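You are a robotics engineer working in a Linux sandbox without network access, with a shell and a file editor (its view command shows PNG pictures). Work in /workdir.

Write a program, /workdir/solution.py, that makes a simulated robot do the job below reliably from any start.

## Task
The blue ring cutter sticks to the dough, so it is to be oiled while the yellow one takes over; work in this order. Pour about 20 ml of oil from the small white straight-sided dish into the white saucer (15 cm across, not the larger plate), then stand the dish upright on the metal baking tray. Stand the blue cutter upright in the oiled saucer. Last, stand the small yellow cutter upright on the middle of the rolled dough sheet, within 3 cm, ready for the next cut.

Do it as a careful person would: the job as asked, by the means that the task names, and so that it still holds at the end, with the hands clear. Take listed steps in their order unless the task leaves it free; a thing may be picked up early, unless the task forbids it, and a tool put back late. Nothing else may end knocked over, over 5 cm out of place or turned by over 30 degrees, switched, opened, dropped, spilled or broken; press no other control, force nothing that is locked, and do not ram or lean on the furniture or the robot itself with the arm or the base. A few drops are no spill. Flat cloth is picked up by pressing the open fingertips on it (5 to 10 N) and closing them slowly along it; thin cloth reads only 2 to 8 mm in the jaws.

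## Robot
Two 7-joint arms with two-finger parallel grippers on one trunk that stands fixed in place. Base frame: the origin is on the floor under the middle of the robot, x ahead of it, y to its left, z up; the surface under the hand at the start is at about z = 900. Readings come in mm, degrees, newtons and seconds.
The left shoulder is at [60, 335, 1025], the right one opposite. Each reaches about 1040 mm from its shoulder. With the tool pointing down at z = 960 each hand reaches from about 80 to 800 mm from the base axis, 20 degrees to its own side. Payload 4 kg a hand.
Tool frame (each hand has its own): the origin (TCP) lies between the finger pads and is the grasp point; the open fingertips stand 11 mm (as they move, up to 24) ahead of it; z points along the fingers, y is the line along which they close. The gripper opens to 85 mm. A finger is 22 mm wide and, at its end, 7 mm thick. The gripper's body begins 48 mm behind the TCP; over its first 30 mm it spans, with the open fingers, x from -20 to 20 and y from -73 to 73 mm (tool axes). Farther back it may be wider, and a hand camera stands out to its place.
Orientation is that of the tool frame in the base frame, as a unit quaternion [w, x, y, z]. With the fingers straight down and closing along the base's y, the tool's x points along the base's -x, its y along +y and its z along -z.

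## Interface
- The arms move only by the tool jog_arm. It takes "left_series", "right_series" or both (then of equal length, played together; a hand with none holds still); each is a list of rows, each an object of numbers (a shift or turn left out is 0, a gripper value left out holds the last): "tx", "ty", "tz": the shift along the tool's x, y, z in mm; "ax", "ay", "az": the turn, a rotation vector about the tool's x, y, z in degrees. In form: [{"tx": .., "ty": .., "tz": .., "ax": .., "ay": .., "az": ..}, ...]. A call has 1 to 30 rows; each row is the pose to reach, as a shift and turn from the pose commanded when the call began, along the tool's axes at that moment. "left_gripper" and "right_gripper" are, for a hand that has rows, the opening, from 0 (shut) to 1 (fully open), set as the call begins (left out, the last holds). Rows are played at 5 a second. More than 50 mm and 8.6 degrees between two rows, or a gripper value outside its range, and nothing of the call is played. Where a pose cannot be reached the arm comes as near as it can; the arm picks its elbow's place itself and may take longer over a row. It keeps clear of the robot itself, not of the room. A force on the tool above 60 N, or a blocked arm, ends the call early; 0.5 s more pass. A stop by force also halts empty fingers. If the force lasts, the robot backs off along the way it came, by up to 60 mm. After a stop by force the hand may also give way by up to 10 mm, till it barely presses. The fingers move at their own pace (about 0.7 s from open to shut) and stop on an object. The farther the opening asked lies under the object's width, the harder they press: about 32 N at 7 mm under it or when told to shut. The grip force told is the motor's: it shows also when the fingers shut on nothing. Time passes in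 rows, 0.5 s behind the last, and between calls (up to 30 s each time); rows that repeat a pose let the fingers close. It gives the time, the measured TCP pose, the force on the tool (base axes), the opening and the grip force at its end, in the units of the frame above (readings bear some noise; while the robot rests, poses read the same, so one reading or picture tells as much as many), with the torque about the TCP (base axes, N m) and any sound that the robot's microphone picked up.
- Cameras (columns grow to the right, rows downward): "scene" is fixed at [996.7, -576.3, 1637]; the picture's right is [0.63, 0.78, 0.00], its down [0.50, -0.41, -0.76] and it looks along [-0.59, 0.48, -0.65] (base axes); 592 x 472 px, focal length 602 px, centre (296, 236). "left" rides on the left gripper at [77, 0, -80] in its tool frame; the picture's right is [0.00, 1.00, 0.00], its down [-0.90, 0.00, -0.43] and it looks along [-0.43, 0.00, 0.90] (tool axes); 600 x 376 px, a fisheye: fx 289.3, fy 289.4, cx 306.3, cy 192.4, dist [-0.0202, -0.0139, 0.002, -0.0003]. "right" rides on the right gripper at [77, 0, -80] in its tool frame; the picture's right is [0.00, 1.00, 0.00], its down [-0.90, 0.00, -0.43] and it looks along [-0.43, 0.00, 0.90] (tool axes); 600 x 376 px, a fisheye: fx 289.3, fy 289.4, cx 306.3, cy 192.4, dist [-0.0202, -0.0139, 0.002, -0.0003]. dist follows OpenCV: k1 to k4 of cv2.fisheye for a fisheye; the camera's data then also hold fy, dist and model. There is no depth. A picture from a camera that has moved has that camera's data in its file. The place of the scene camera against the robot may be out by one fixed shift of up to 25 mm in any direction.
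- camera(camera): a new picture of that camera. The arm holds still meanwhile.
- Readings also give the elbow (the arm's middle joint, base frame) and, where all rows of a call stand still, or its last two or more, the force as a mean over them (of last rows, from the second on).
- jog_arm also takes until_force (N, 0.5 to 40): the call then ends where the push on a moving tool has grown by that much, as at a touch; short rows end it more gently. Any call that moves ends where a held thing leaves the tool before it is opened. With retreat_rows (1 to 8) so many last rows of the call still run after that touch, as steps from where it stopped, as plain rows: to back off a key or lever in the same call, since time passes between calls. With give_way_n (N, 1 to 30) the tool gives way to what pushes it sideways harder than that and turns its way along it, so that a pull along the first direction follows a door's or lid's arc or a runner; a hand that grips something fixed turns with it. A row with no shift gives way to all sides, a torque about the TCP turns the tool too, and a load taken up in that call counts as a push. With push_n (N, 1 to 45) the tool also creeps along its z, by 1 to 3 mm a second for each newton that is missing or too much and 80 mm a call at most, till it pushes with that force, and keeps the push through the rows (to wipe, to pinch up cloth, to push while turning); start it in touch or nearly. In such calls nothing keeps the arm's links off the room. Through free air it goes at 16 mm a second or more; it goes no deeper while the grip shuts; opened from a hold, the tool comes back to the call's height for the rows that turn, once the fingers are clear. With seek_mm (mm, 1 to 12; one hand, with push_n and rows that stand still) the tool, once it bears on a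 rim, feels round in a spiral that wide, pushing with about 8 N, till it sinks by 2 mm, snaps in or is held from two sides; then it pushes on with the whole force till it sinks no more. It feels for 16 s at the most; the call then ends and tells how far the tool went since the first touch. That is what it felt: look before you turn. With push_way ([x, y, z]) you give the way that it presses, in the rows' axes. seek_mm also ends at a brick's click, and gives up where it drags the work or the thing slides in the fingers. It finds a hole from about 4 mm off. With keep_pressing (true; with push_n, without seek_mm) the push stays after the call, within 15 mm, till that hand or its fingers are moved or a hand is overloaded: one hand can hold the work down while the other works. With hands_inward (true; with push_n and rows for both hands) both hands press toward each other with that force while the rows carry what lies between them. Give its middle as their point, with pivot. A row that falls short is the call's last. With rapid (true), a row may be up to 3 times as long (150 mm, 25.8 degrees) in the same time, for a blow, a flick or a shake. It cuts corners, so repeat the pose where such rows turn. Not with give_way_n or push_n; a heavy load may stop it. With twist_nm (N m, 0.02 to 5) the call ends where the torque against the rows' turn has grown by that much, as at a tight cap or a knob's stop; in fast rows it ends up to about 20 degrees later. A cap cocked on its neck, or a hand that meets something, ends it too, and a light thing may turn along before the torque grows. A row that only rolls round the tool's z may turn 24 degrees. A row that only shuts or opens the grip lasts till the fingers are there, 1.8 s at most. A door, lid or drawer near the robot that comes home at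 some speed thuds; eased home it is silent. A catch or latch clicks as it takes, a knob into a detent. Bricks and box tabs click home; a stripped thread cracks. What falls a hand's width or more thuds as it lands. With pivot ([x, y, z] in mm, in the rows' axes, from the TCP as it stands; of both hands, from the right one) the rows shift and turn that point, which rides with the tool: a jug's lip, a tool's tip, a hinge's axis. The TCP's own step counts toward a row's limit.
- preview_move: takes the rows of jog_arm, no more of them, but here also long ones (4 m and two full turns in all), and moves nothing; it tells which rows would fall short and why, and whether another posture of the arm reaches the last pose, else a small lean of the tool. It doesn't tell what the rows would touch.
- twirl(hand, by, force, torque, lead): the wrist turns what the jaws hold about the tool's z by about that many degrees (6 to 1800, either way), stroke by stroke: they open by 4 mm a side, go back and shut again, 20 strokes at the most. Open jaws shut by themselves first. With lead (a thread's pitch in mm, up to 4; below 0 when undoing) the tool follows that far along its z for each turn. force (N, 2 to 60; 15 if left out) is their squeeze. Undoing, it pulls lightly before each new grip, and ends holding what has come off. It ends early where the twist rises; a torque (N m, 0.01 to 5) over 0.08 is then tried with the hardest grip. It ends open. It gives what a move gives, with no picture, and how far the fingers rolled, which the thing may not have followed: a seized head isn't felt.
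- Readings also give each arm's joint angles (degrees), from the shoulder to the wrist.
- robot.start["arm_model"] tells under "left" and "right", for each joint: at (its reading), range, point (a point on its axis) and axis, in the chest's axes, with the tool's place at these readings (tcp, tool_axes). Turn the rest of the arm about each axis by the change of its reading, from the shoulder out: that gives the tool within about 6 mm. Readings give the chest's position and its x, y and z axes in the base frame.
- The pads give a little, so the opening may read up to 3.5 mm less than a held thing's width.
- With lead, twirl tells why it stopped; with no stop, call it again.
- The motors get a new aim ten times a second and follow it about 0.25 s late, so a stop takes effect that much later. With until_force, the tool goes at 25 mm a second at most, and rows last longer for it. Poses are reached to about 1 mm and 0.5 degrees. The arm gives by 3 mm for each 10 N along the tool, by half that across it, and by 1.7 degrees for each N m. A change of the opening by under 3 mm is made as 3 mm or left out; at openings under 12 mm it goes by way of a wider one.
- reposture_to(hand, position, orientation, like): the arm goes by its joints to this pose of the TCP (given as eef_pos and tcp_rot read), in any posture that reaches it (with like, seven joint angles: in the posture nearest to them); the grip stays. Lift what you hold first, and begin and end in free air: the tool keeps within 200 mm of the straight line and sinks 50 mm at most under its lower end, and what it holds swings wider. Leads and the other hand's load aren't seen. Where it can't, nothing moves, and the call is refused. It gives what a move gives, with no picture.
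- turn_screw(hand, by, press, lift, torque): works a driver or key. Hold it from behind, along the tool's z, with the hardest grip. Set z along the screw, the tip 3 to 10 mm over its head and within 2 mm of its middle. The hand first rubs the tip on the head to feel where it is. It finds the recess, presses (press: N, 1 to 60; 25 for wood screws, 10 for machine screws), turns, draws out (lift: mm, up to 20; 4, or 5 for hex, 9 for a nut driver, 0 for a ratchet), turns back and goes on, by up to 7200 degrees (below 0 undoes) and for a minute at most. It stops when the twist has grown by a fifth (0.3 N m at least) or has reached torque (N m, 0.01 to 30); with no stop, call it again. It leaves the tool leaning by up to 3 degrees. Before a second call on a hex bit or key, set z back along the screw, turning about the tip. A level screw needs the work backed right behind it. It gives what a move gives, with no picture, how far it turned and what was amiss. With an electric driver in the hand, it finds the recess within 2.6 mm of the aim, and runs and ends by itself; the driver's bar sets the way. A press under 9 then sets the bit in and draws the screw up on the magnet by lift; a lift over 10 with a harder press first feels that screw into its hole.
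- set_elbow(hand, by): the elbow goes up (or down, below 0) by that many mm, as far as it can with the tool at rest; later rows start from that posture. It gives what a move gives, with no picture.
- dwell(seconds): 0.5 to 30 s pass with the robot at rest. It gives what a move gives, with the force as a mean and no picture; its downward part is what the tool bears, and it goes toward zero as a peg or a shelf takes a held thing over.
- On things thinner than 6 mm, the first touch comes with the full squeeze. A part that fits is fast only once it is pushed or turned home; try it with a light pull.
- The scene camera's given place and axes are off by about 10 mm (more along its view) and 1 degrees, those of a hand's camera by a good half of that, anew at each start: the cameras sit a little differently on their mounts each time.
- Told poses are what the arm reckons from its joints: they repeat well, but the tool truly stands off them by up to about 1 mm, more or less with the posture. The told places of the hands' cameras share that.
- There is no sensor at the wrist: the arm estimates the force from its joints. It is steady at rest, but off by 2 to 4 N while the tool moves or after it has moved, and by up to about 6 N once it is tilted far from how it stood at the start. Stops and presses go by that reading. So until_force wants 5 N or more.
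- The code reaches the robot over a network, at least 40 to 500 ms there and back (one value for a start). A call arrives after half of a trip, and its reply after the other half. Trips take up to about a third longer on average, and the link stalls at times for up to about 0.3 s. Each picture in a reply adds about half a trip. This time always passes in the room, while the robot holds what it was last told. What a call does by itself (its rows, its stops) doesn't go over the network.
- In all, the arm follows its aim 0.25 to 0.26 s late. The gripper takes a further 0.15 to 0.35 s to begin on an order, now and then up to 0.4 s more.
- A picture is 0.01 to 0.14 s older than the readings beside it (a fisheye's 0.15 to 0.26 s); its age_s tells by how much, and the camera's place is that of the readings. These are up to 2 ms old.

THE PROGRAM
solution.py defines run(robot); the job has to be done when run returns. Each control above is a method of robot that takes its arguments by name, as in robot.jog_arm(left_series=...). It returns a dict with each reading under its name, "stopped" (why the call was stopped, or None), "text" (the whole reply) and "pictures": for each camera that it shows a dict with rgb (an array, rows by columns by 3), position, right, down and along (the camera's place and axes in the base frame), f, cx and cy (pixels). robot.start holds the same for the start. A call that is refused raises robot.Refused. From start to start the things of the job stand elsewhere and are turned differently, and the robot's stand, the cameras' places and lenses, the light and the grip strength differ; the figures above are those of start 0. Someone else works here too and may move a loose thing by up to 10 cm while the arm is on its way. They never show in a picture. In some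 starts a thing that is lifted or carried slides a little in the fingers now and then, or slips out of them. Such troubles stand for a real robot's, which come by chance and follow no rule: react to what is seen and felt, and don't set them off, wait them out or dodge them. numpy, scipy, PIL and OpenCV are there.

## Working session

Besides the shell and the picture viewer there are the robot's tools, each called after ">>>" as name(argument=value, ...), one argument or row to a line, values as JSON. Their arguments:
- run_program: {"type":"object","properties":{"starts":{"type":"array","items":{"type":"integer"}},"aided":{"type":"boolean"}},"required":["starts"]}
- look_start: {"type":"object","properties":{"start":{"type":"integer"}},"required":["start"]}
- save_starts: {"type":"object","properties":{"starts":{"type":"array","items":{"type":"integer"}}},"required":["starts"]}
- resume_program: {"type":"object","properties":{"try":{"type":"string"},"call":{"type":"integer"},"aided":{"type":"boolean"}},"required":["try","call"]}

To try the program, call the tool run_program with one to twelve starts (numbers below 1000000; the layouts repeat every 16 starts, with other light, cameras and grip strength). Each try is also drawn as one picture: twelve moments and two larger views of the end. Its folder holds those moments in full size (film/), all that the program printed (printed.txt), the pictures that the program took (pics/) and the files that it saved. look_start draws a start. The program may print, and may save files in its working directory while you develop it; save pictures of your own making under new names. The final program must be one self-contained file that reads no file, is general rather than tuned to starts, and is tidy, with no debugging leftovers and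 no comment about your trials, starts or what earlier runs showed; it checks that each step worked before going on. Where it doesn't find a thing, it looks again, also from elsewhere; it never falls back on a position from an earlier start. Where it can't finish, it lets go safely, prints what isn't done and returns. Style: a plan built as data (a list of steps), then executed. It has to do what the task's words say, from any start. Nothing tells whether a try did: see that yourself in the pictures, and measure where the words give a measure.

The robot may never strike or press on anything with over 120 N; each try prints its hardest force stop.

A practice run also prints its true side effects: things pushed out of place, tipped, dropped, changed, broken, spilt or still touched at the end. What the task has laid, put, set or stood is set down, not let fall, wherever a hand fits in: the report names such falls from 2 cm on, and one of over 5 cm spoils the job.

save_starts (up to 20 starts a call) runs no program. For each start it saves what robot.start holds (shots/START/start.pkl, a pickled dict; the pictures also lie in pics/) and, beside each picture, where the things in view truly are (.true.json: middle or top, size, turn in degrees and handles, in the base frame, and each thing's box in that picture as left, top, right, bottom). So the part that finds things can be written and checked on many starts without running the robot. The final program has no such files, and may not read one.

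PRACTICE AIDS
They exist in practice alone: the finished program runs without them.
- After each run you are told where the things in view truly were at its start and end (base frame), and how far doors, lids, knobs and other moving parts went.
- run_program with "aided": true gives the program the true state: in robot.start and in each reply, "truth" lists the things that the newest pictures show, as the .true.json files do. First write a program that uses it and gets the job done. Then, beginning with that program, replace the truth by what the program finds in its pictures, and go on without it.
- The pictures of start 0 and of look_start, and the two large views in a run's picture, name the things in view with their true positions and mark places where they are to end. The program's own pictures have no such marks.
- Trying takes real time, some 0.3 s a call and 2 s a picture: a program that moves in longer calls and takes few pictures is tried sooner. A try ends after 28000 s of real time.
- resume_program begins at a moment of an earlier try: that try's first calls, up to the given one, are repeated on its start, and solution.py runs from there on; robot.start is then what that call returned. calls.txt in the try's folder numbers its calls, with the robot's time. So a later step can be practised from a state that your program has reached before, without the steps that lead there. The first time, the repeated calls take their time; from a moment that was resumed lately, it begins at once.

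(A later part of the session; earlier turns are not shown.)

```bash
cd /workdir; cat src/b_vision.py
```

```text
# -------------------------------------------------------------------------------- vision

RING_POINTS = 96


class View:
    """A picture with its camera. Pixels hidden by the hand or its load read as NaN."""

    def __init__(self, picture):
        self.rgb = np.array(picture["rgb"], np.float32)
        axes = np.array([picture["right"], picture["down"], picture["along"]], float).T
        self.told = self.pose = Pose(picture["position"], Rotation.from_matrix(axes).as_matrix())
        self.focal = np.array([picture["f"], picture.get("fy", picture["f"])], float)
        self.centre = np.array([picture["cx"], picture["cy"]], float)
        self.fisheye = picture["dist"] if picture.get("model") == "fisheye" else None
        if self.fisheye is not None:
            rows, columns = np.indices(self.rgb.shape[:2])
            off_axis = np.hypot(columns - self.centre[0], rows - self.centre[1]) / self.focal[0]
            self.rgb[off_axis > 1.03] = np.nan

    def remounted(self, mount):
        """The same picture with the camera shifted and turned on its mount."""
        view = copy.copy(self)
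        view.pose = self.told @ Pose(mount[:3], turn(*mount[3:]))
        return view

    def project(self, points):
        q = self.pose.local(points)
        if self.fisheye is None:
            return q[..., :2] / np.maximum(q[..., 2:], 1.0) * self.focal + self.centre
        angle = np.minimum(np.arctan2(np.hypot(q[..., :1], q[..., 1:2]), q[..., 2:]), 1.6)
        bent = angle * np.polyval([*self.fisheye[::-1], 1.0], angle * angle)
        return unit(q[..., :2]) * bent * self.focal + self.centre

    def hiding(self, *bodies):
        """The same picture without what these convex bodies cover."""
        cover = np.zeros(self.rgb.shape[:2], np.uint8)
        for points in bodies:
            pixels = self.project(np.reshape(points, (-1, 3))).round().astype(np.int32)
            cv2.fillConvexPoly(cover, cv2.convexHull(pixels), 1)
        view = copy.copy(self)
        view.rgb = self.rgb.copy()
        view.rgb[cv2.dilate(cover, np.ones((5, 5), np.uint8)) > 0] = np.nan
        return view

    def tint(self, colour):
        """How strongly each pixel shows a colour."""
        r, g, b = np.moveaxis(self.rgb, 2, 0)
        if colour == "blue":
            return np.maximum(np.minimum(g, b) - r, 0)
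        if colour == "yellow":
            return np.maximum(np.minimum(r, g) - b, 0)
        return np.minimum(np.minimum(r, g), b)

    def sample(self, image, points):
        """The image's values where a grid of points shows."""
        pixels = np.clip(self.project(points), -9, 9999).astype(np.float32)
        return cv2.remap(image, pixels[..., 0], pixels[..., 1], cv2.INTER_LINEAR,
                         borderMode=cv2.BORDER_CONSTANT, borderValue=(np.nan,) * 4)


def level_grid(middle, half, z, step):
    """Points on a level square, rows along x and columns along y."""
    ticks = np.arange(-(half // step), half // step + 1) * step
    x, y = np.meshgrid(middle[0] + ticks, middle[1] + ticks, indexing="ij")
    return np.dstack([x, y, np.full_like(x, z, float)])


def slopes(view, image, grid):
    """Toward where the image grows on a grid, as vectors of nearly unit length at edges."""
    plan = cv2.GaussianBlur(view.sample(image, grid), (5, 5), 0.9)
    slope = np.nan_to_num(np.dstack(np.gradient(plan)))
    return slope / (np.linalg.norm(slope, axis=2, keepdims=True) + 4.0)


def pattern_match(field, points, weights, step):
    """For each cell of a field, the weighted mean of the field at points laid round that cell."""
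    cells = np.round(points[:, :2] / step).astype(int)
    size = np.abs(cells).max()
    kernel = np.zeros((2 * size + 1, 2 * size + 1, field.shape[2]), np.float32)
    np.add.at(kernel, tuple((cells + size).T), weights / len(points))
    return sum(cv2.filter2D(field[..., k], -1, kernel[..., k], borderType=cv2.BORDER_CONSTANT)
               for k in range(field.shape[2]))


def trace(view, image, rings, pose, window, falling):
    """Look for edges, up to window mm off, round some rings or round what shows through them.

    falling is 1 for the first, where the image falls outward, and -1 for the second. Gives
    the rings' points, the edges' pixels, the normals and the edges' strengths (0 for none).
    """
    points = circles(rings, RING_POINTS)
    pixels = view.project(pose.place(points))
    tangents = np.roll(pixels, -1, 1) - np.roll(pixels, 1, 1)
    normals = unit(tangents[..., ::-1] * [1, -1])
    outward = ((pixels - pixels.mean(1, keepdims=True)) * normals).sum((1, 2), keepdims=True)
    points, pixels = points.reshape(-1, 3), pixels.reshape(-1, 2)
    normals = (normals * np.sign(outward)).reshape(-1, 2)
    beyond = pixels @ normals.T - (pixels * normals).sum(1)     # of each point, past each tangent
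    bounding = beyond.max(0 if falling == 1 else 1) < 0.05
    points, pixels, normals = points[bounding], pixels[bounding], normals[bounding] * falling

    reach = max(2.5, window * pixels_per_mm(view, pose))
    offsets = np.arange(-reach, reach + 0.01, 0.25)
    across = pixels[:, None] + offsets[:, None] * normals[:, None]
    values = map_coordinates(image, [across[..., 1], across[..., 0]], order=1, cval=np.nan)
    seen = np.isfinite(values).all(1)
    fall = -4 * gaussian_filter1d(values[seen], 3, axis=1, order=1, mode="nearest")
    best = (fall * (1 - 0.5 * (offsets / reach) ** 2)).argmax(1)
    strength = fall[np.arange(len(best)), best] * (best > 1) * (best < len(offsets) - 2)
    edges = pixels[seen] + offsets[best, None] * normals[seen]
    return points[seen], edges, normals[seen], np.maximum(strength, 0)


def pixels_per_mm(view, pose):
    return view.focal[0] / np.linalg.norm(pose.place([0, 0, 25]) - view.pose.p)


@dataclass
class Fit:
    pose: Pose
    support: float          # share of the visible outline that has an edge on it
    seen: float = 1.0       # share of the outline that is visible
    mount: np.ndarray = None


def fit(views, thing, guess, spread, windows=(5, 3, 2), mount_spread=(0,) * 6):
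    """Move a thing, and the camera on its mount, till the thing's outline lies on edges.

    spread tells how far the guess may be off: along its x, y and z, and about its x and y.
    """
    scale = np.array([*spread, *mount_spread], float)
    free = np.flatnonzero(scale)
    images = [view.tint(thing.colour) for view in views]
    middle = Pose([0, 0, 0.6 * thing.height])

    def state(x):
        pose = guess @ middle @ Pose(x[:3], turn(*x[3:5])) @ middle.inverse()
        return pose, [view.remounted(x[5:]) for view in views] if scale[5:].any() else views

    def misses(x, traces):
        pose, cameras = state(x)
        return np.concatenate([((cameras[k].project(pose.place(points)) - edges) * normals).sum(1)
                               for k, points, edges, normals, _ in traces])

    x = np.zeros(11)
    for window in windows:
        pose, cameras = state(x)
        traces = [(k, *trace(cameras[k], images[k], rings, pose, window, falling))
                  for k in range(len(views)) for rings, falling in thing.edges]
        strength = np.concatenate([t[4] for t in traces])
        slack = 0.4 + pixels_per_mm(cameras[0], pose) * max(thing.roughness, window / 5)
        for _ in range(4):
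            miss = misses(x, traces)
            weight = np.clip(strength / 12, 0, 1) ** 2 / (1 + (miss / slack) ** 2) ** 2 / slack ** 2
            rates = np.array([misses(x + 1e-4 * scale * (np.arange(11) == k), traces) - miss
                              for k in free]) / 1e-4
            x[free] -= scale[free] * np.linalg.solve((rates * weight) @ rates.T + np.eye(len(free)),
                                                     (rates * weight) @ miss + x[free] / scale[free])
    hits = (np.abs(misses(x, traces)) < 1.3 * slack) & (strength > 4)
    whole = RING_POINTS * len(thing.edges) * len(views)
    return Fit(state(x)[0], hits.sum() / max(len(hits), 0.4 * whole), len(hits) / whole, x[5:])


def has_colour(view, thing, pose):
    """Whether a cutter's wall shows the cutter's hue nearly all round."""
    if thing.colour == "white":
        return True
    wall = [(r - inset, z) for r, z in thing.outline[:2] for inset in (0.5, 1.5, 3)]
    rgb = view.sample(view.rgb, pose.place(circles(wall, 36)))
    hue, saturation, _ = np.moveaxis(cv2.cvtColor(np.nan_to_num(rgb), cv2.COLOR_RGB2HSV), 2, 0)
    low, high, vivid = {"blue": (175, 215, 0.25), "yellow": (28, 60, 0.45)}[thing.colour]
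    coloured = ((hue > low) & (hue < high) & (saturation > vivid)).any(0)
    seen = np.isfinite(rgb).all((0, 2))
    return seen.sum() > 10 and coloured[seen].mean() > 0.75


def find_round(view, thing, near, reach, z, spread):
    """The best fit of a thing that stands at height z within reach of a place, or None."""
    step = 2.0
    image = view.tint(thing.colour)
    match = 0
    for rings, falling in thing.edges:
        for radius, height in (rings[0], rings[-1]):
            grid = level_grid(near, reach + thing.radius, z + height, step)
            ring = circles([(radius, 0)], 180)[0]
            inward = -falling * unit(ring)[:, :2] * min(len(rings), 2)
            match += pattern_match(slopes(view, image, grid), ring, inward, step)
    peaks = (match == maximum_filter(match, 9)) & (np.linalg.norm(grid[..., :2] - near[:2], axis=2) < reach)
    spots = grid[peaks][np.argsort(-match[peaks])[:6]]
    fits = [fit([view], thing, Pose([*spot[:2], z]), spread, (thing.radius / 8, 4, 2.5, 2)) for spot in spots]
    fits = [f for f in fits if f.support > 0.6 and has_colour(view, thing, f.pose)]
    return max(fits, key=lambda f: f.support * (1 + f.seen), default=None)


def find_tray(view, near, reach):
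    """The tray, x along its length: a rectangle of edges round a plain grey floor. Or None."""
    step = 5.0
    grid = level_grid(near, reach + 240, TABLE + TRAY_RIM, step)
    white = cv2.GaussianBlur(view.tint("white"), (3, 3), 0)
    slope = slopes(view, 60 * np.log(white + 25), grid)
    rgb = view.sample(view.rgb, grid)
    grey = (rgb.min(2) > 50) & (rgb.min(2) > 0.65 * rgb.max(2))
    plain = np.where(grey, 1 - 2 * np.linalg.norm(slope, axis=2), -1) * np.isfinite(rgb[..., 0])

    rim, inward = [], []
    for axis, side in itertools.product((0, 1), (-1, 1)):
        normal, along = np.eye(3)[axis] * side, np.eye(3)[1 - axis]
        run = np.arange(20 - TRAY_HALF[1 - axis], TRAY_HALF[1 - axis] - 20, 2.0)
        rim += [normal * TRAY_HALF[axis] + along * s for s in run]
        inward += [-normal] * len(run)
    floor = level_grid((0, 0), TRAY_HALF[0], 0, step).reshape(-1, 3)
    floor = floor[(np.abs(floor[:, :2]) < TRAY_HALF - 30).all(1)]

    distance = np.linalg.norm(grid[..., :2] - near[:2], axis=2)
    penalty = np.where(distance < reach, 0.03 * distance / reach, 9.0)
    options = []
    for yaw in range(0, 180, 3):
        R = turn(z=yaw)
        match = (0.6 * pattern_match(slope, rim @ R.T, (inward @ R.T)[:, :2], step)
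                 + 0.4 * pattern_match(plain[..., None].astype(np.float32), floor @ R.T, 1, step))
        cell = np.unravel_index((match - penalty).argmax(), match.shape)
        options.append((float(match[cell]), Pose([*grid[cell][:2], TABLE], R)))
    match, pose = max(options, key=lambda option: option[0])
    seen = np.mean([np.isfinite(view.sample(white, pose.place(part + TRAY_RIM * UP)[None])).mean()
                    for part in (rim, floor)])
    return Fit(pose, match / seen, seen) if seen > 0.25 and match > 0.4 * seen else None


def find_dough(view, near, reach):
    """The middle of the pale sheet on the red mat, or None."""
    step = 2.0
    grid = level_grid(near, reach + 200, TABLE + DOUGH.top, step)
    rgb = view.sample(view.rgb, grid)
    r, g, b = np.moveaxis(np.nan_to_num(rgb), 2, 0)
    red = (r > 70) & (g < 0.72 * r) & (b < 0.8 * r)
    pale = (g > 90) & (g > 0.85 * r) & (b > 0.62 * g) & (r > 0.7 * g)

    def disc(size):
        return cv2.getStructuringElement(cv2.MORPH_ELLIPSE, (size, size))

    mask = cv2.morphologyEx(pale.astype(np.uint8), cv2.MORPH_OPEN, disc(5))
    mask = cv2.morphologyEx(mask, cv2.MORPH_CLOSE, disc(7))
    fits = []
    for contour in cv2.findContours(mask, cv2.RETR_EXTERNAL, cv2.CHAIN_APPROX_SIMPLE)[0]:
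        if not 15000 < cv2.contourArea(contour) * step ** 2 < 90000:
            continue
        hull = cv2.convexHull(contour)
        sheet = cv2.fillConvexPoly(np.zeros_like(mask), hull, 1)
        border = cv2.dilate(sheet, disc(13)) > cv2.dilate(sheet, disc(5))
        fits.append(Fit(Pose([*grid[sheet > 0].mean(0)[:2], TABLE]), float(red[border].mean())))
    return max((f for f in fits if f.support > 0.3), key=lambda f: f.support, default=None)


# ----------------------------------------------------------------------------------- oil

OIL_SCALE = 1.15                    # the dish holds more than a plain cylinder of its bore
OIL_BULGE = 1.5                     # how high oil stands over the lip before it runs
SAUCER_SLOPE = (30.0, 74.8), (7.5, 18.5)                # radii of the saucer's bowl, its heights
POOL_VOLUME = (38.0, 41.0, 44.0, 47.0, 55.0), (9.0, 14.0, 20.0, 26.0, 46.0)   # radii, volumes


def oil_volume(level, tilt):
    """The oil in the tilted dish whose surface lies that high over the middle of its foot."""
    z = np.linspace(DISH_FLOOR, DISH.height, 300)
    sin, cos = np.sin(np.radians(max(tilt, 0.1))), np.cos(np.radians(tilt))
    chord = np.clip((level - z * cos) / sin / DISH_BORE, -1, 1)
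    areas = DISH_BORE ** 2 * (np.arccos(-chord) + chord * np.sqrt(1 - chord ** 2))
    return OIL_SCALE * areas.mean() * (z[-1] - z[0]) / 1000


def oil_kept(tilt):
    """The most oil that stays in the dish at this tilt."""
    a = np.radians(tilt)
    return oil_volume(DISH.height * np.cos(a) - DISH_MOUTH[0] * np.sin(a) + OIL_BULGE, tilt)


def gauge_oil(view, dish):
    """The oil in the held dish, from the height at which its floor turns yellow. Or None."""
    floor = level_grid((0, 0), DISH_BORE, DISH_FLOOR, 0.5).reshape(-1, 3)
    floor = floor[np.hypot(floor[:, 0], floor[:, 1]) < DISH_BORE - 2]
    eye = dish.local(view.pose.p)
    at_mouth = floor + (eye - floor) * (DISH.height - DISH_FLOOR) / (eye[2] - DISH_FLOOR)
    points = dish.place(floor[np.hypot(at_mouth[:, 0], at_mouth[:, 1]) < DISH_BORE])
    r, g, b = view.sample(view.rgb, points[None])[0].T + 3
    yellow, heights = np.log((r + g) / 2 / b), points[:, 2] - dish.p[2]
    yellow, heights = yellow[np.isfinite(yellow)], heights[np.isfinite(yellow)]
    bands = np.round(heights / 0.3).astype(int)
    levels = np.array([k for k in np.unique(bands) if (bands == k).sum() >= 8])
    profile = np.array([np.median(yellow[bands == k]) for k in levels])
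    if len(profile) < 20:
        return None
    limit = np.percentile(profile, 5) + 0.14
    dry = np.flatnonzero((profile < limit) & (levels > levels[profile.argmax()]))
    if not len(dry) or profile.max() < limit + 0.1:
        return None
    k = dry[0]
    return oil_volume(0.3 * np.interp(limit, profile[[k, k - 1]], levels[[k, k - 1]]), dish.tilt)


def gauge_pool(view, saucer):
    """The oil in the saucer, from the radius of its pool. None unless that is a clean circle."""
    radii = np.arange(30, 60, 0.25)
    rings = circles([(r, np.interp(r, *SAUCER_SLOPE)) for r in radii], 72)
    white = np.log(view.sample(view.tint("white"), rings + [*saucer[:2], TABLE]) + 10)
    rise = np.nan_to_num(gaussian_filter1d(white, 2, axis=0, order=1)) * (radii > 36.5)[:, None]
    clear = rise.max(0) > 0.03
    edge = radii[rise.argmax(0)][clear]
    if len(edge) < 25:
        return None
    terms = np.c_[np.ones(len(edge)), unit(rings[0, clear, :2])]
    circle = np.array([np.median(edge), 0, 0])
    for slack in (3, 2, 1, 0.5, 0.5):
        weighted = terms.T / (1 + ((edge - terms @ circle) / slack) ** 2) ** 2
        circle = np.linalg.solve(weighted @ terms + np.diag([0, 0.3, 0.3]), weighted @ edge)
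    if circle[0] < POOL_VOLUME[0][0] or (np.abs(edge - terms @ circle) < 0.6).mean() < 0.75:
        return None
    return float(np.interp(circle[0], *POOL_VOLUME))
```

```bash
cd /workdir; cat src/c_arm.py
```

```text
# ---------------------------------------------------------------------------------- arms

CLEAR = TABLE + 100.0               # an empty hand at this height passes over everything
CARRY = TABLE + 40.0                # height of a carried thing's foot
POLE = np.array([-50.0, 0.0])       # the post between the shoulders
CAMERA = np.array([77.0, 0.0, 80.0])
SIGHT = turn(y=17.5) @ -UP          # from the camera, past the fingertips
FREE, LOADED, GENTLE = (40, 8), (18, 5), (6, 2)     # paces, in mm and degrees a row


def gripper_bodies(opening):
    """Convex pieces that cover the gripper, in the hand's frame."""
    half, tip = opening / 2, -24 + 13 * (opening / 85) ** 2
    finger = [(9, half - 1, half + 9, tip - 1), (12, half - 1, half + 13, tip + 13),
              (12, half - 1, half + 17, tip + 45)]
    knuckle = [(13, half - 1, half + 29, tip + 44), (13, 0.6 * half, 60 + 0.3 * half, 62)]
    return [[(x, side * y, z) for depth, inner, outer, z in piece
             for x in (-depth, depth) for y in (inner, outer)]
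            for piece in (finger, knuckle) for side in (-1, 1)]


class Arm:
    """One arm, with its camera and what it holds."""

    UPPER, FORE, HAND = 421.0, 314.0, 309.5

    def __init__(self, robot, side):
        self.robot, self.side = robot, side
        self.mirror = 1 if side == "right" else -1
        self.shoulder = np.array([60.0, -332.0 * self.mirror, 1025.0])
        self.mount = None           # the camera's error on its mount, once measured
        self.load = None            # the thing held
        self.grip = Pose()          # the hand in the frame of the thing held
        self.read(robot.start)

    def read(self, reply):
        w, x, y, z = reply[f"{self.side}_tcp_rot"]
        self.hand = Pose(reply[f"{self.side}_eef_pos"], Rotation.from_quat([x, y, z, w]).as_matrix() @ FLIP)
        self.opening = reply[f"{self.side}_opening"]
        self.joints = np.array(reply[f"{self.side}_joint angles"], float)

    @property
    def pose(self):
        """The pose of the load, or of the hand when it is empty."""
        return self.hand @ self.grip.inverse()

    def bearing(self, p):
        return float(np.degrees(np.arctan2(p[1] - self.shoulder[1], p[0] - self.shoulder[0])))

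    def posture(self, hand):
        """Rough joint angles that reach a pose with the elbow up, or None."""
        wrist = hand.place(self.HAND * UP)
        span = np.linalg.norm(wrist - self.shoulder)
        bend = (span ** 2 - self.UPPER ** 2 - self.FORE ** 2) / (2 * self.UPPER * self.FORE)
        if abs(bend) >= 1:
            return None
        along = (wrist - self.shoulder) / span
        rise = np.arccos((span ** 2 + self.UPPER ** 2 - self.FORE ** 2) / (2 * span * self.UPPER))
        upper = along * np.cos(rise) + unit(UP - along * along[2]) * np.sin(rise)
        fore = unit(along * span - upper * self.UPPER) @ hand.R
        angles = np.degrees([np.arccos(along[2]) - rise, 0, np.arccos(bend), 0, np.arccos(-fore[2]),
                             self.mirror * np.arctan2(-fore[1], fore[0])])
        return np.r_[self.mirror * self.bearing(wrist), angles]

    def ease(self, hand):
        """By how many degrees the joints stay clear of their ends and the wrist of the robot."""
        q = self.posture(hand)
        if q is None:
            return -90.0
        wrist = hand.place(self.HAND * UP)
        room = min(apart(wrist, column) for column in (POLE, self.shoulder * [1, -1, 1]))
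        return min(q[1] + 20, q[3] - 15, 135 - q[3], q[5] - 10, 117 - q[5], 175 - abs(q[6]),
                   (room - 180) / 3)

    def series(self, poses):
        """The rows that take the load, or the empty hand, through some poses."""
        steps = [self.hand.inverse() @ pose @ self.grip for pose in poses]
        rows = [np.r_[FLIP @ step.p, FLIP @ turn_vector(step.R)].tolist() for step in steps]
        return {f"{self.side}_series": [dict(zip(("tx", "ty", "tz", "ax", "ay", "az"), row)) for row in rows]}

    def reaches(self, poses):
        return "fall short" not in self.robot.preview_move(**self.series(poses))["text"]

    def holds(self):
        return self.load is not None and self.opening > HOLDS[self.load].width / 2

    def follow(self, poses, opening=None, guard=None):
        """Go through some poses. True if the guard, a force, ended the move at a touch."""
        order = self.series([*poses, poses[-1], poses[-1]])
        if opening is not None:
            order[f"{self.side}_gripper"] = opening / 85
        if guard is not None:
            order["until_force"] = guard
        reply = self.robot.jog_arm(**order)
        self.read(reply)
        stopped = reply["stopped"] or ""
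        if self.load and ("left the tool" in stopped or not self.holds()):
            raise Trouble(f"the {self.load.name} slipped in the fingers")
        if guard is not None and "as much as was asked" in stopped:
            return True
        distance, angle = self.pose.gap_to(poses[-1])
        if stopped or distance > 6 or angle > 3:
            raise Trouble(f"the {self.side} arm did not arrive: {stopped or 'out of reach'}")
        return False

    def move(self, goal, pace, opening=None, guard=None):
        """Go straight to a pose, starting and ending softly and never winding the wrist up."""
        start = self.pose
        wound = self.bearing(start.p) + self.mirror * self.joints[6]
        yaws = np.array([wound + wrap(start.yaw - wound) - self.bearing(start.p),
                         wrap(goal.yaw - self.bearing(goal.p))])
        tilts = [turn_vector(turn(z=-pose.yaw) @ pose.R) for pose in (start, goal)]

        def between(share):
            p = start.p + share * (goal.p - start.p)
            yaw = self.bearing(p) + yaws[0] + share * (yaws[1] - yaws[0])
            return Pose(p, turn(z=yaw) @ turn(*(tilts[0] + share * (tilts[1] - tilts[0]))))

        shares = np.linspace(0, 1, 21)
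        gaps = np.array([between(a).gap_to(between(b)) for a, b in zip(shares, shares[1:])])
        count = max(1, int(np.ceil((gaps * 20 / pace).max())))
        legs = int(np.ceil(count / 25))
        speeds = np.r_[0.25, 0.75, np.ones(int(np.ceil(count / legs)) - 1), 0.6, 0.2]
        for leg in range(legs):
            poses = [between((leg + share) / legs) for share in np.cumsum(speeds) / speeds.sum()]
            if self.follow(poses, opening, guard):
                return True
        return False

    def set_fingers(self, opening):
        self.follow([self.pose] * 5, opening)

    def let_go(self):
        """Open the fingers and rise clear of what they held."""
        opening = HOLDS[self.load].opening
        self.load, self.grip = None, Pose()
        self.set_fingers(opening)
        self.move(self.hand.at_height(CLEAR + 5), LOADED)

    def travel(self, goal, opening=85):
        """Take the empty hand to a pose over the things, rising first if it is among them."""
        if self.hand.p[2] < CLEAR - 5:
            self.move(self.hand.at_height(CLEAR), LOADED)
        try:
            self.move(goal, FREE, opening)
            twisted = abs(self.joints[2]) > 80 or abs(self.joints[0] - self.posture(goal)[0]) > 80
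        except Trouble:
            twisted = True
        if twisted:
            self.untwist(goal.at_height(max(goal.p[2], CLEAR + 70)))
            self.move(goal, FREE, opening)

    def untwist(self, goal):
        """Go to a pose in free air by the joints, ending with the elbow up."""
        like = self.posture(goal)
        if like is None:
            raise Trouble(f"the {self.side} arm cannot reach that far")
        self.move(self.hand.at_height(max(self.hand.p[2], goal.p[2])), FREE)
        x, y, z, w = Rotation.from_matrix(goal.R @ FLIP).as_quat().tolist()
        self.read(self.robot.reposture_to(hand=self.side, position=goal.p.tolist(),
                                          orientation=[w, x, y, z], like=like.tolist()))

    def park(self):
        spot = np.array([400.0, -600.0 * self.mirror, TABLE + 290])
        if not self.load and np.linalg.norm(self.hand.p - spot) > 10:
            self.travel(aimed(spot, self.bearing(spot) + 90 * self.mirror))

    def look(self):
        """A picture from the hand's camera, without the gripper."""
        view = View(self.robot.camera(camera=self.side)["pictures"][self.side])
        if self.mount is not None:
            view = view.remounted(self.mount)
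        return view.hiding(*map(self.hand.place, gripper_bodies(self.opening)))

    def past_load(self, view):
        return view.hiding(self.pose.place(circles(self.load.outline, 24)))

    def viewpoints(self, target, distance):
        """Comfortable poses from which the camera has a place in the middle of its picture."""
        poses = []
        for yaw, lean, roll in itertools.product(range(-140, 141, 20), (-10, 5, 20, 35, 50), (-20, 0, 20)):
            R = aimed(target, self.bearing(target) + yaw, lean, roll).R
            hand = Pose(target - R @ (CAMERA + distance * SIGHT), R)
            if hand.p[2] >= CLEAR - 4 and self.ease(hand) > 12:
                poses.append(hand)
        return poses

    def face(self, target, distance):
        """Bring the camera over a place, as squarely as is comfortable, and take a picture."""
        def cost(hand):
            slant = np.degrees(np.arccos(-(hand.R @ SIGHT)[2]))
            return slant + 0.08 * self.hand.gap_to(hand)[1] - min(self.ease(hand), 25)

        poses = self.viewpoints(target, distance)
        if not poses:
            raise Trouble(f"the {self.side} camera cannot get a view")
        self.travel(min(poses, key=cost))
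        return self.look()
```

```bash
cd /workdir; cat src/d_job.py
```

```text
# ------------------------------------------------------------------------------ planning

@dataclass(frozen=True)
class Hold:
    """How a thing is taken."""
    point: tuple            # the grasp point, in the thing's frame
    roll: float
    leans: tuple
    opening: float          # of the fingers as they come and go
    width: float            # what the fingers read when they hold it

    def grip(self, lean):
        return aimed(self.point, 0, lean, self.roll)


HOLDS = {
    DISH: Hold((0, 42, 43.5), -3.7, (0, 15, 30), 27, 6.5),
    BLUE: Hold((0, 0, 29), 0, (-15, 0, 10, 20, 30, 40), 83, 59),
    YELLOW: Hold((0, 0, 30), 0, (-15, 0, 10, 20, 30, 40), 70, 45),
}


STEEPEST = 82.0             # the dish is never tilted farther


def pouring(saucer, yaw, tilt):
    """The dish's pose with its lip over the saucer's middle and its foot clear of the saucer."""
    R = turn(z=yaw) @ turn(x=tilt)
    lowest = CARRY - 14 * min(tilt / 40, 1)
    return Pose([*saucer[:2], lowest + DISH_LIP[2] * np.cos(np.radians(min(tilt, 85)))] - R @ DISH_LIP, R)


def ranked_yaws(arm, grip, poses_at, bonus):
    """(ease, yaw) pairs for a load that is to take some poses at one yaw, the best first."""
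    bearing = arm.bearing(poses_at(0)[0].p)
    options = [(min(25, *(arm.ease(pose @ grip) for pose in poses_at(yaw))), yaw)
               for yaw in bearing + np.arange(-150, 151, 10)]
    return sorted(options, key=lambda option: (option[0] < 0, -option[0] - bonus(option[1])))


def within_tray(tray, p, margin):
    return bool((np.abs(tray.local(p)[:2]) < TRAY_HALF - margin).all())


def distance_to_line(point, a, b):
    a, b, point = a[:2], b[:2], point[:2]
    share = np.clip((point - a) @ (b - a) / max((b - a) @ (b - a), 1e-9), 0, 1)
    return apart(point, a + share * (b - a))


def detour(start, end, obstacles):
    """The places to pass, none or one, on a short way round some (middle, radius) obstacles."""
    def cost(vias):
        legs = list(zip([start, *vias], [*vias, end]))
        intrusion = sum(max(0, min(radius, apart(middle, start), apart(middle, end))
                            - min(distance_to_line(middle, a, b) for a, b in legs))
                        for middle, radius in obstacles)
        return sum(apart(a, b) for a, b in legs) + 30 * len(vias) + 12 * intrusion

    aside = unit(np.cross(UP, end - start))
    vias = [start + share * (end - start) + offset * aside
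            for share in (0.1, 0.3, 0.5, 0.7, 0.9) for offset in range(-150, 151, 25)]
    return min([[]] + [[via] for via in vias if via[0] > min(start[0], end[0]) - 10], key=cost)


# ----------------------------------------------------------------------------------- job

class Job:
    """What is known of the room, and the actions and checks that the plan is made of."""

    def __init__(self, robot):
        self.robot = robot
        self.arms = [Arm(robot, "left"), Arm(robot, "right")]
        self.where = {}                 # the last known pose of each thing
        self.scene_mount = None         # the scene camera's error, once measured
        self.taken_from = None          # where the thing in hand stood
        self.oil_at_first = None
        self.oil_poured = 0.0

    # finding things

    def level_under(self, p):
        """The height at which a thing at this place would stand."""
        if SAUCER in self.where and apart(p, self.where[SAUCER].p) < 45:
            return TABLE + SAUCER_FLOOR
        if TRAY in self.where and within_tray(self.where[TRAY], p, 30):
            return TABLE + TRAY.top
        if DOUGH in self.where and apart(p, self.where[DOUGH].p) < 120:
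            return TABLE + DOUGH.top
        return TABLE

    def find(self, view, thing, near, reach, spread=(12, 12, 4, 2, 2)):
        if thing is TRAY:
            return find_tray(view, near, reach)
        if thing is DOUGH:
            return find_dough(view, near, reach)
        level = TABLE if thing is SAUCER else self.level_under(near)
        looks = [DISH_ON_METAL, DISH] if thing is DISH and level == TABLE + TRAY.top else [thing]
        return next(filter(None, (find_round(view, look, near, reach, level, spread) for look in looks)), None)

    def scene(self):
        return View(self.robot.camera(camera="scene")["pictures"]["scene"])

    def survey(self, view=None):
        """Take from the scene camera the places of things that are new or have clearly moved."""
        view = view or self.scene()
        rough = self.scene_mount is None
        view = view if rough else view.remounted(self.scene_mount)
        for thing in (SAUCER, TRAY, DOUGH, DISH, BLUE, YELLOW):
            known = self.where.get(thing)
            if any(arm.load is thing for arm in self.arms) or (thing is DOUGH and known):
                continue
            near, reach = WORKSPACE if known is None else (known.p, 170)
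            found = self.find(view, thing, near, reach, (30, 30, 30 if rough else 6, 0, 0))
            if found and (known is None or apart(found.pose.p, known.p) > 30):
                self.where[thing] = found.pose

    def sight(self, view, thing, reach=130):
        """Look for a thing where it was last. Gives how far off it is, or None if it is not seen."""
        known = self.where[thing].p
        found = self.find(view, thing, known, reach)
        if found is None:
            return None
        self.where[thing] = found.pose
        return apart(found.pose.p, known)

    def nearest_arm(self, p):
        return min(self.arms, key=lambda arm: apart(arm.shoulder, p))

    def engage(self, arm):
        """Get the other arm out of the way."""
        for other in self.arms:
            if other is not arm:
                other.park()

    def search(self, thing):
        """Find a thing that is not where it was: by the scene camera, then from above."""
        last = self.where.pop(thing, None)
        for arm in self.arms:
            arm.park()
        self.survey()
        spots = [known.p for known in (self.where.get(thing), last) if known]
        spots += [np.array([x, y, TABLE]) for y in (-100, 250, -450) for x in (420, 700)]
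        for spot in spots:
            arm = self.nearest_arm(spot)
            self.engage(arm)
            found = self.find(arm.face(spot, 300), thing, spot, 300, (15, 15, 7, 2, 2))
            if found:
                self.where[thing] = found.pose
                return
        self.where.pop(thing, None)
        raise Trouble(f"the {thing.name} is nowhere to be seen")

    def known(self, thing):
        if thing not in self.where:
            self.search(thing)
        return self.where[thing]

    def inspect(self, thing, arm=None):
        """Measure a thing's pose with a hand camera from right above it. Gives the picture."""
        for _ in range(3):
            arm = arm or self.nearest_arm(self.known(thing).p)
            self.ready(arm)
            view = arm.face(self.known(thing).p + 15 * UP, 200 if isinstance(thing, Round) else 300)
            moved = self.sight(view, thing)
            if moved is None:
                self.search(thing)
            elif moved < 40:
                return view
        raise Trouble(f"the {thing.name} cannot be seen clearly")

    def ready(self, arm):
        """Make an arm the working one, measuring its camera's mount the first time."""
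        self.engage(arm)
        for _ in range(3):
            if arm.mount is not None:
                return
            self.calibrate(arm)
        if arm.mount is None:
            raise Trouble(f"the {arm.side} camera's pictures of the saucer do not agree")

    def calibrate(self, arm):
        """Fit the hand camera's mount to the saucer's rim as seen from several sides."""
        spot = self.known(SAUCER).p
        self.engage(arm)
        found = self.find(arm.face(spot, 260), SAUCER, spot, 160, (20, 20, 8, 0, 0))
        if found is None or abs(found.pose.p[2] - TABLE) > 25:
            return self.search(SAUCER)
        guess = found.pose.at_height(TABLE)
        target = guess.p + SAUCER.height * UP
        options = arm.viewpoints(target, 185) + arm.viewpoints(target, 215)
        chosen = [arm.hand]
        for _ in range(3):
            chosen.append(max(options, key=lambda a: min(a.gap_to(b)[1] for b in chosen) - 0.4 * a.tilt
                              + min(arm.ease(a), 25)))
        views = []
        for hand in sorted(chosen, key=lambda a: wrap(a.yaw - arm.bearing(a.p)) * -arm.mirror * np.sign(arm.joints[6])):
            arm.travel(hand)
            views.append(arm.look())
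        joint = fit(views, SAUCER, guess, (15, 15, 0, 0, 0), (14, 7, 4, 2, 2), (5, 5, 7, 0.6, 0.6, 0.6))
        self.where[SAUCER] = joint.pose
        if joint.support > 0.75:
            arm.mount = joint.mount

    def align_scene_camera(self):
        """Shift the scene camera so that it sees the saucer where a hand camera did."""
        for arm in self.arms:
            arm.park()
        view = self.scene()
        saucer = self.where[SAUCER].p
        found = self.find(view, SAUCER, saucer, 130, (30, 30, 30, 0, 0))
        if found:
            self.scene_mount = np.r_[(saucer - found.pose.p) @ view.pose.R, 0, 0, 0]
            self.where = {SAUCER: self.where[SAUCER]}
        self.survey(view)

    # choosing arm and grip

    def neighbours(self, *but):
        return [(thing, pose.p) for thing, pose in self.where.items()
                if isinstance(thing, Round) and thing not in but]

    def crowding(self, thing, hand):
        """How far the open fingers at a pose come too near to other things."""
        half = HOLDS[thing].opening / 2 + 6
        tips = hand.place([(0, side * half, -15) for side in (-1, 1)])
        return sum(max(0, other.radius + 32 - apart(tip, p))
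                   for other, p in self.neighbours(thing) if apart(hand.p, p) > other.radius
                   for tip in tips if tip[2] < p[2] + other.height + 8)

    def standing_yaw(self, arm, thing, grip, p):
        """The best yaw for taking or leaving a thing at a place, with the arm's ease."""
        def poses_at(yaw):
            return [aimed(p, yaw), aimed(p + 65 * UP, yaw)]

        def bonus(yaw):
            return -0.5 * self.crowding(thing, aimed(p, yaw) @ grip) - 0.02 * abs(wrap(yaw - arm.pose.yaw))

        return ranked_yaws(arm, grip, poses_at, bonus)[0]

    def pouring_way(self, yaw):
        return [pouring(self.known(SAUCER).p, yaw, tilt) for tilt in (0, 30, 55, STEEPEST)]

    def pouring_yaws(self, arm, grip):
        return ranked_yaws(arm, grip, self.pouring_way, lambda yaw: -0.02 * abs(wrap(yaw - arm.pose.yaw)))

    def berth(self, arm, thing, grip, base):
        """The best pose in which to leave a thing on its base, with its merit."""
        middle = self.known(base)
        spots = [middle.p]
        if base is TRAY:
            spots = [middle.place([x, y, 0]) for x in range(-90, 91, 45) for y in (-35, 0, 35)]
        options = []
        for spot in spots:
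            p = np.array([*spot[:2], self.level_under(spot)])
            merit, yaw = self.standing_yaw(arm, thing, grip, p)
            options.append((merit - 0.04 * apart(spot, middle.p), aimed(p, yaw)))
        return max(options, key=lambda option: option[0])

    def choose(self, thing, base, pour):
        """The arm, grip and yaw with which a thing is best taken for all that is to follow."""
        options = []
        for arm, lean in itertools.product(self.arms, HOLDS[thing].leans):
            grip = HOLDS[thing].grip(lean)
            merit, yaw = self.standing_yaw(arm, thing, grip, self.known(thing).p)
            merit = min(merit, self.berth(arm, thing, grip, base)[0])
            if pour:
                merit = min(merit, self.pouring_yaws(arm, grip)[0][0])
            liking = merit - (0.5 if thing is DISH else 0.12) * abs(lean) + 3 * (arm.mount is not None)
            options.append((liking, merit, arm, grip, yaw))
        _, merit, arm, grip, yaw = max(options, key=lambda option: option[0])
        if merit < -5:
            raise Trouble(f"no arm reaches both the {thing.name} and the {base.name}")
        return arm, grip, yaw

    # handling things

    def holder(self, thing):
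        return next((arm for arm in self.arms if arm.load is thing), None)

    def take(self, thing, base, pour=False):
        """Pick a thing up, unless it is in hand, and give the arm that holds it."""
        if self.holder(thing):
            return self.holder(thing)
        hold = HOLDS[thing]
        self.survey()
        for _ in range(5):
            arm, grip, yaw = self.choose(thing, base, pour)
            self.ready(arm)
            arm.travel((aimed(self.known(thing).p, yaw) @ grip).at_height(CLEAR + 5), hold.opening)
            moved = self.sight(arm.look(), thing)
            if moved is None:
                self.search(thing)
            elif moved < 25:
                break
        else:
            raise Trouble(f"the {thing.name} cannot be seen clearly")

        seen = self.where[thing].p
        level = self.level_under(seen)
        stand = aimed([*seen[:2], level if abs(seen[2] - level) < 5 else seen[2]], yaw)
        arm.move((stand @ grip).at_height(arm.hand.p[2]), LOADED)
        if arm.move(stand @ grip, GENTLE, guard=9):
            raise Trouble(f"the fingers met something on their way to the {thing.name}")
        if self.sight(arm.look(), thing, 20) is None or apart(self.where[thing].p, stand.p) > 6:
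            raise Trouble(f"the {thing.name} is not between the fingers")
        arm.set_fingers(0)
        if abs(arm.opening - hold.width) > 5:
            arm.set_fingers(hold.opening)
            raise Trouble(f"the fingers did not close on the {thing.name}")
        arm.load, arm.grip, self.taken_from = thing, stand.inverse() @ arm.hand, stand
        self.check_grip(arm)
        arm.move(stand.at_height(CARRY), GENTLE)
        self.check_grip(arm)
        return arm

    def check_grip(self, arm):
        """Measure how the load sits in the fingers. Gives the picture."""
        view = arm.look()
        found = fit([view], arm.load, arm.pose, (5, 3, 5, 3, 6), (8, 4, 2.5, 2))
        if found.support > 0.5:
            distance, angle = arm.pose.gap_to(found.pose)
            if distance > 2.5 or angle > 3 or arm.load is DISH:
                arm.grip = found.pose.inverse() @ arm.hand
        self.where[arm.load] = arm.pose
        return view

    def carry(self, arm, goal):
        """Carry the load to a pose, low over the table and round the other things."""
        start = arm.pose.at_height(goal.p[2])
        obstacles = [(p, other.radius + arm.load.radius + 20) for other, p in self.neighbours(arm.load)]
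        for via in detour(start.p, goal.p, obstacles):
            turned = np.mean([wrap(pose.yaw - arm.bearing(pose.p)) for pose in (start, goal)])
            passing = aimed(via, arm.bearing(via) + turned)
            if arm.ease(passing @ arm.grip) > 5:
                arm.move(passing, LOADED)
        arm.move(goal, LOADED)

    def bring_over(self, arm, base, aim):
        """Carry the load to the pose that aim gives, again if its base is then seen elsewhere."""
        for _ in range(4):
            merit, goal = aim()
            if merit < -5:
                raise Trouble(f"the {base.name} is out of the {arm.side} arm's reach")
            self.carry(arm, goal.at_height(CARRY))
            view = arm.past_load(self.check_grip(arm))
            if base is DOUGH:
                return goal
            moved = self.sight(view, base)
            if moved is None:
                self.survey()
            elif moved < 3 or base is TRAY and within_tray(self.where[TRAY], goal.p, 80):
                return goal
        raise Trouble(f"the {base.name} cannot be seen under the {arm.load.name}")

    def set_down(self, arm, stand):
        """Lower the load till it stands and let go. On dough it is not pressed at all."""
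        level = stand.p[2]
        soft = level == TABLE + DOUGH.top
        arm.move(stand.at_height(level + 14), GENTLE)
        self.check_grip(arm)
        if not arm.move(stand.at_height(level + 4), (2.5, 2), guard=6):
            arm.move(stand.at_height(level if soft else level - 4), (1, 1), guard=5)
        self.where[arm.load] = stand
        arm.let_go()

    def put_back(self, arm):
        """Stand the load where it was taken."""
        if arm.load is DISH and arm.pose.tilt > 15:
            self.tilt_dish(arm, arm.pose.yaw, 0, 3)
        arm.move(aimed(arm.pose.p, arm.pose.yaw).at_height(CARRY), GENTLE)
        self.carry(arm, self.taken_from.at_height(CARRY))
        self.set_down(arm, self.taken_from)

    def recover(self):
        """After trouble: empty the hands and get them clear."""
        for arm in self.arms:
            if arm.load:
                arm.read(self.robot.dwell(seconds=0.5))
                if arm.holds():
                    self.put_back(arm)
                else:
                    self.where[arm.load] = Pose([*arm.pose.p[:2], self.level_under(arm.pose.p)])
                    arm.let_go()
            if arm.hand.p[2] < CLEAR - 5:
                arm.move(arm.hand.at_height(CLEAR + 5), LOADED)

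    def withdraw(self):
        """Stand anything still held on what lies under it, and move both hands away."""
        for arm in self.arms:
            if arm.holds():
                self.set_down(arm, aimed([*arm.pose.p[:2], self.level_under(arm.pose.p)], arm.pose.yaw))
            arm.park()

    # pouring

    def tilt_dish(self, arm, yaw, tilt, rate, wait=0.0):
        """Turn the dish about its lip at so many degrees a row, then wait."""
        start = arm.pose.tilt
        tilts = np.linspace(start, tilt, int(abs(tilt - start) / rate) + 2)[1:]
        poses = [pouring(self.where[SAUCER].p, yaw, a) for a in tilts]
        for k in range(0, len(poses), 28):
            arm.follow(poses[k:k + 28])
        if wait:
            self.robot.dwell(seconds=wait)

    def oil_in_dish(self, arm, yaw):
        """Gauge the oil at several tilts short of pouring, keeping an eye on the saucer."""
        readings = []
        for tilt in range(22, 58, 7):
            if readings and oil_kept(tilt) < 1.2 * np.median(readings):
                break
            self.tilt_dish(arm, yaw, tilt, 2.5, 1.0)
            view = self.check_grip(arm)
            readings += filter(None, [gauge_oil(view, arm.pose)])
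        if not readings:
            raise Trouble("the oil in the dish cannot be seen")
        moved = self.sight(arm.past_load(view), SAUCER)
        if moved is None or moved > 12:
            raise Trouble("the saucer is no longer under the dish")
        return float(np.median(readings))

    def oil_in_saucer(self, arm):
        """Gauge the pool once it has come to rest. None if it does not show."""
        last = None
        for _ in range(4):
            pool = gauge_pool(arm.past_load(self.check_grip(arm)), self.where[SAUCER].p)
            if pool and last and abs(pool - last) < 0.8:
                return pool
            last = pool
            self.robot.dwell(seconds=1.5)
        return None

    # the plan's actions and their checks

    def look_round(self):
        for arm in self.arms:
            arm.park()
        self.survey()
        self.ready(self.choose(DISH, TRAY, pour=True)[0])
        self.align_scene_camera()

    def pour(self, amount):
        """Pour in helpings, each sized by what the pool in the saucer still lacks."""
        arm = self.take(DISH, TRAY, pour=True)

        def aim():
            for ease, yaw in self.pouring_yaws(arm, arm.grip)[:8]:
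                if arm.reaches(self.pouring_way(yaw)):
                    return ease, pouring(self.where[SAUCER].p, yaw, 0)
            raise Trouble(f"the {arm.side} arm cannot tilt the dish over the saucer")

        yaw = self.bring_over(arm, SAUCER, aim).yaw
        in_dish = self.oil_in_dish(arm, yaw)
        if self.oil_at_first is None:
            self.oil_at_first = in_dish
        else:
            self.oil_poured = self.oil_in_saucer(arm) or max(self.oil_at_first - in_dish, 0)
        for _ in range(4):
            lacking = amount - self.oil_poured
            if lacking < 1 or in_dish <= oil_kept(STEEPEST):
                break
            rest = max(in_dish - min(lacking, 0.75 * amount), oil_kept(STEEPEST))
            tilt = brentq(lambda a: oil_kept(a) - rest, 1, 90)
            onset = brentq(lambda a: oil_kept(a) - in_dish, 1, 90)
            self.tilt_dish(arm, yaw, onset - 4, 2.5)
            self.tilt_dish(arm, yaw, tilt, 0.8, 3.0)
            self.tilt_dish(arm, yaw, min(tilt - 12, 46), 2.5, 1.5)
            self.oil_poured = self.oil_in_saucer(arm) or self.oil_poured + in_dish - rest
            in_dish = rest
        self.tilt_dish(arm, yaw, 0, 3)

    def poured(self, amount):
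        print(f"the saucer holds {self.oil_poured:.1f} ml of oil")
        return self.oil_poured > 0.85 * amount

    def stand(self, thing, base):
        if base is DOUGH and not self.holder(thing):
            self.inspect(DOUGH)
        arm = self.take(thing, base)
        self.set_down(arm, self.bring_over(arm, base, lambda: self.berth(arm, thing, arm.grip, base)))

    def is_placed(self, thing, base):
        """Whether a thing was last seen upright in its place."""
        pose, below = self.known(thing), self.known(base)
        if base is TRAY:
            return pose.tilt < 6 and within_tray(below, pose.p, thing.radius + 15)
        return pose.tilt < 6 and apart(pose.p, below.p) < (15 if base is DOUGH else 8)

    def stands(self, thing, base):
        arm = min(self.arms, key=lambda arm: apart(arm.hand.p, self.where[thing].p))
        if self.sight(self.inspect(base, arm), thing, 60) is None:
            self.inspect(thing, arm)
        pose = self.where[thing]
        print(f"the {thing.name} stands {apart(pose.p, self.where[base].p):.0f} mm from the"
              f" {base.name}'s middle, tilted by {pose.tilt:.0f} degrees")
        return self.is_placed(thing, base)

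    def look_over(self, *placings):
        """With the hands away, see that nothing has been moved since; put it right if it has."""
        self.withdraw()
        self.survey()
        for thing, base in placings:
            if not self.is_placed(thing, base) and not self.stands(thing, base):
                self.stand(thing, base)
                if not self.stands(thing, base):
                    raise Trouble(f"the {thing.name} is not in its place")


@dataclass(frozen=True)
class Step:
    text: str
    action: callable
    check: callable = None
    arguments: tuple = ()


PLAN = [
    Step("find the things", Job.look_round),
    Step("pour 20 ml of oil into the saucer", Job.pour, Job.poured, (20.0,)),
    Step("stand the dish on the baking tray", Job.stand, Job.stands, (DISH, TRAY)),
    Step("stand the blue cutter in the saucer", Job.stand, Job.stands, (BLUE, SAUCER)),
    Step("stand the yellow cutter on the middle of the dough", Job.stand, Job.stands, (YELLOW, DOUGH)),
    Step("see that all stands in its place", Job.look_over,
         arguments=((DISH, TRAY), (BLUE, SAUCER), (YELLOW, DOUGH))),
]
ATTEMPTS = 5


def attempt(robot, action, *arguments):
    """Run an action; on trouble say what it was and give None."""
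    try:
        result = action(*arguments)
        return True if result is None else result
    except (Trouble, robot.Refused) as trouble:
        print(trouble)
        return None


def perform(job, step):
    """Do a step till its check passes. False if it never does."""
    for _ in range(ATTEMPTS):
        if attempt(job.robot, step.action, job, *step.arguments) and (
                step.check is None or attempt(job.robot, step.check, job, *step.arguments)):
            return True
        attempt(job.robot, job.recover)
    return False


def run(robot):
    job = Job(robot)
    remaining = list(PLAN)
    while remaining and perform(job, remaining[0]):
        remaining.pop(0)
    attempt(robot, job.withdraw)
    for step in remaining:
        print("not done:", step.text)
```

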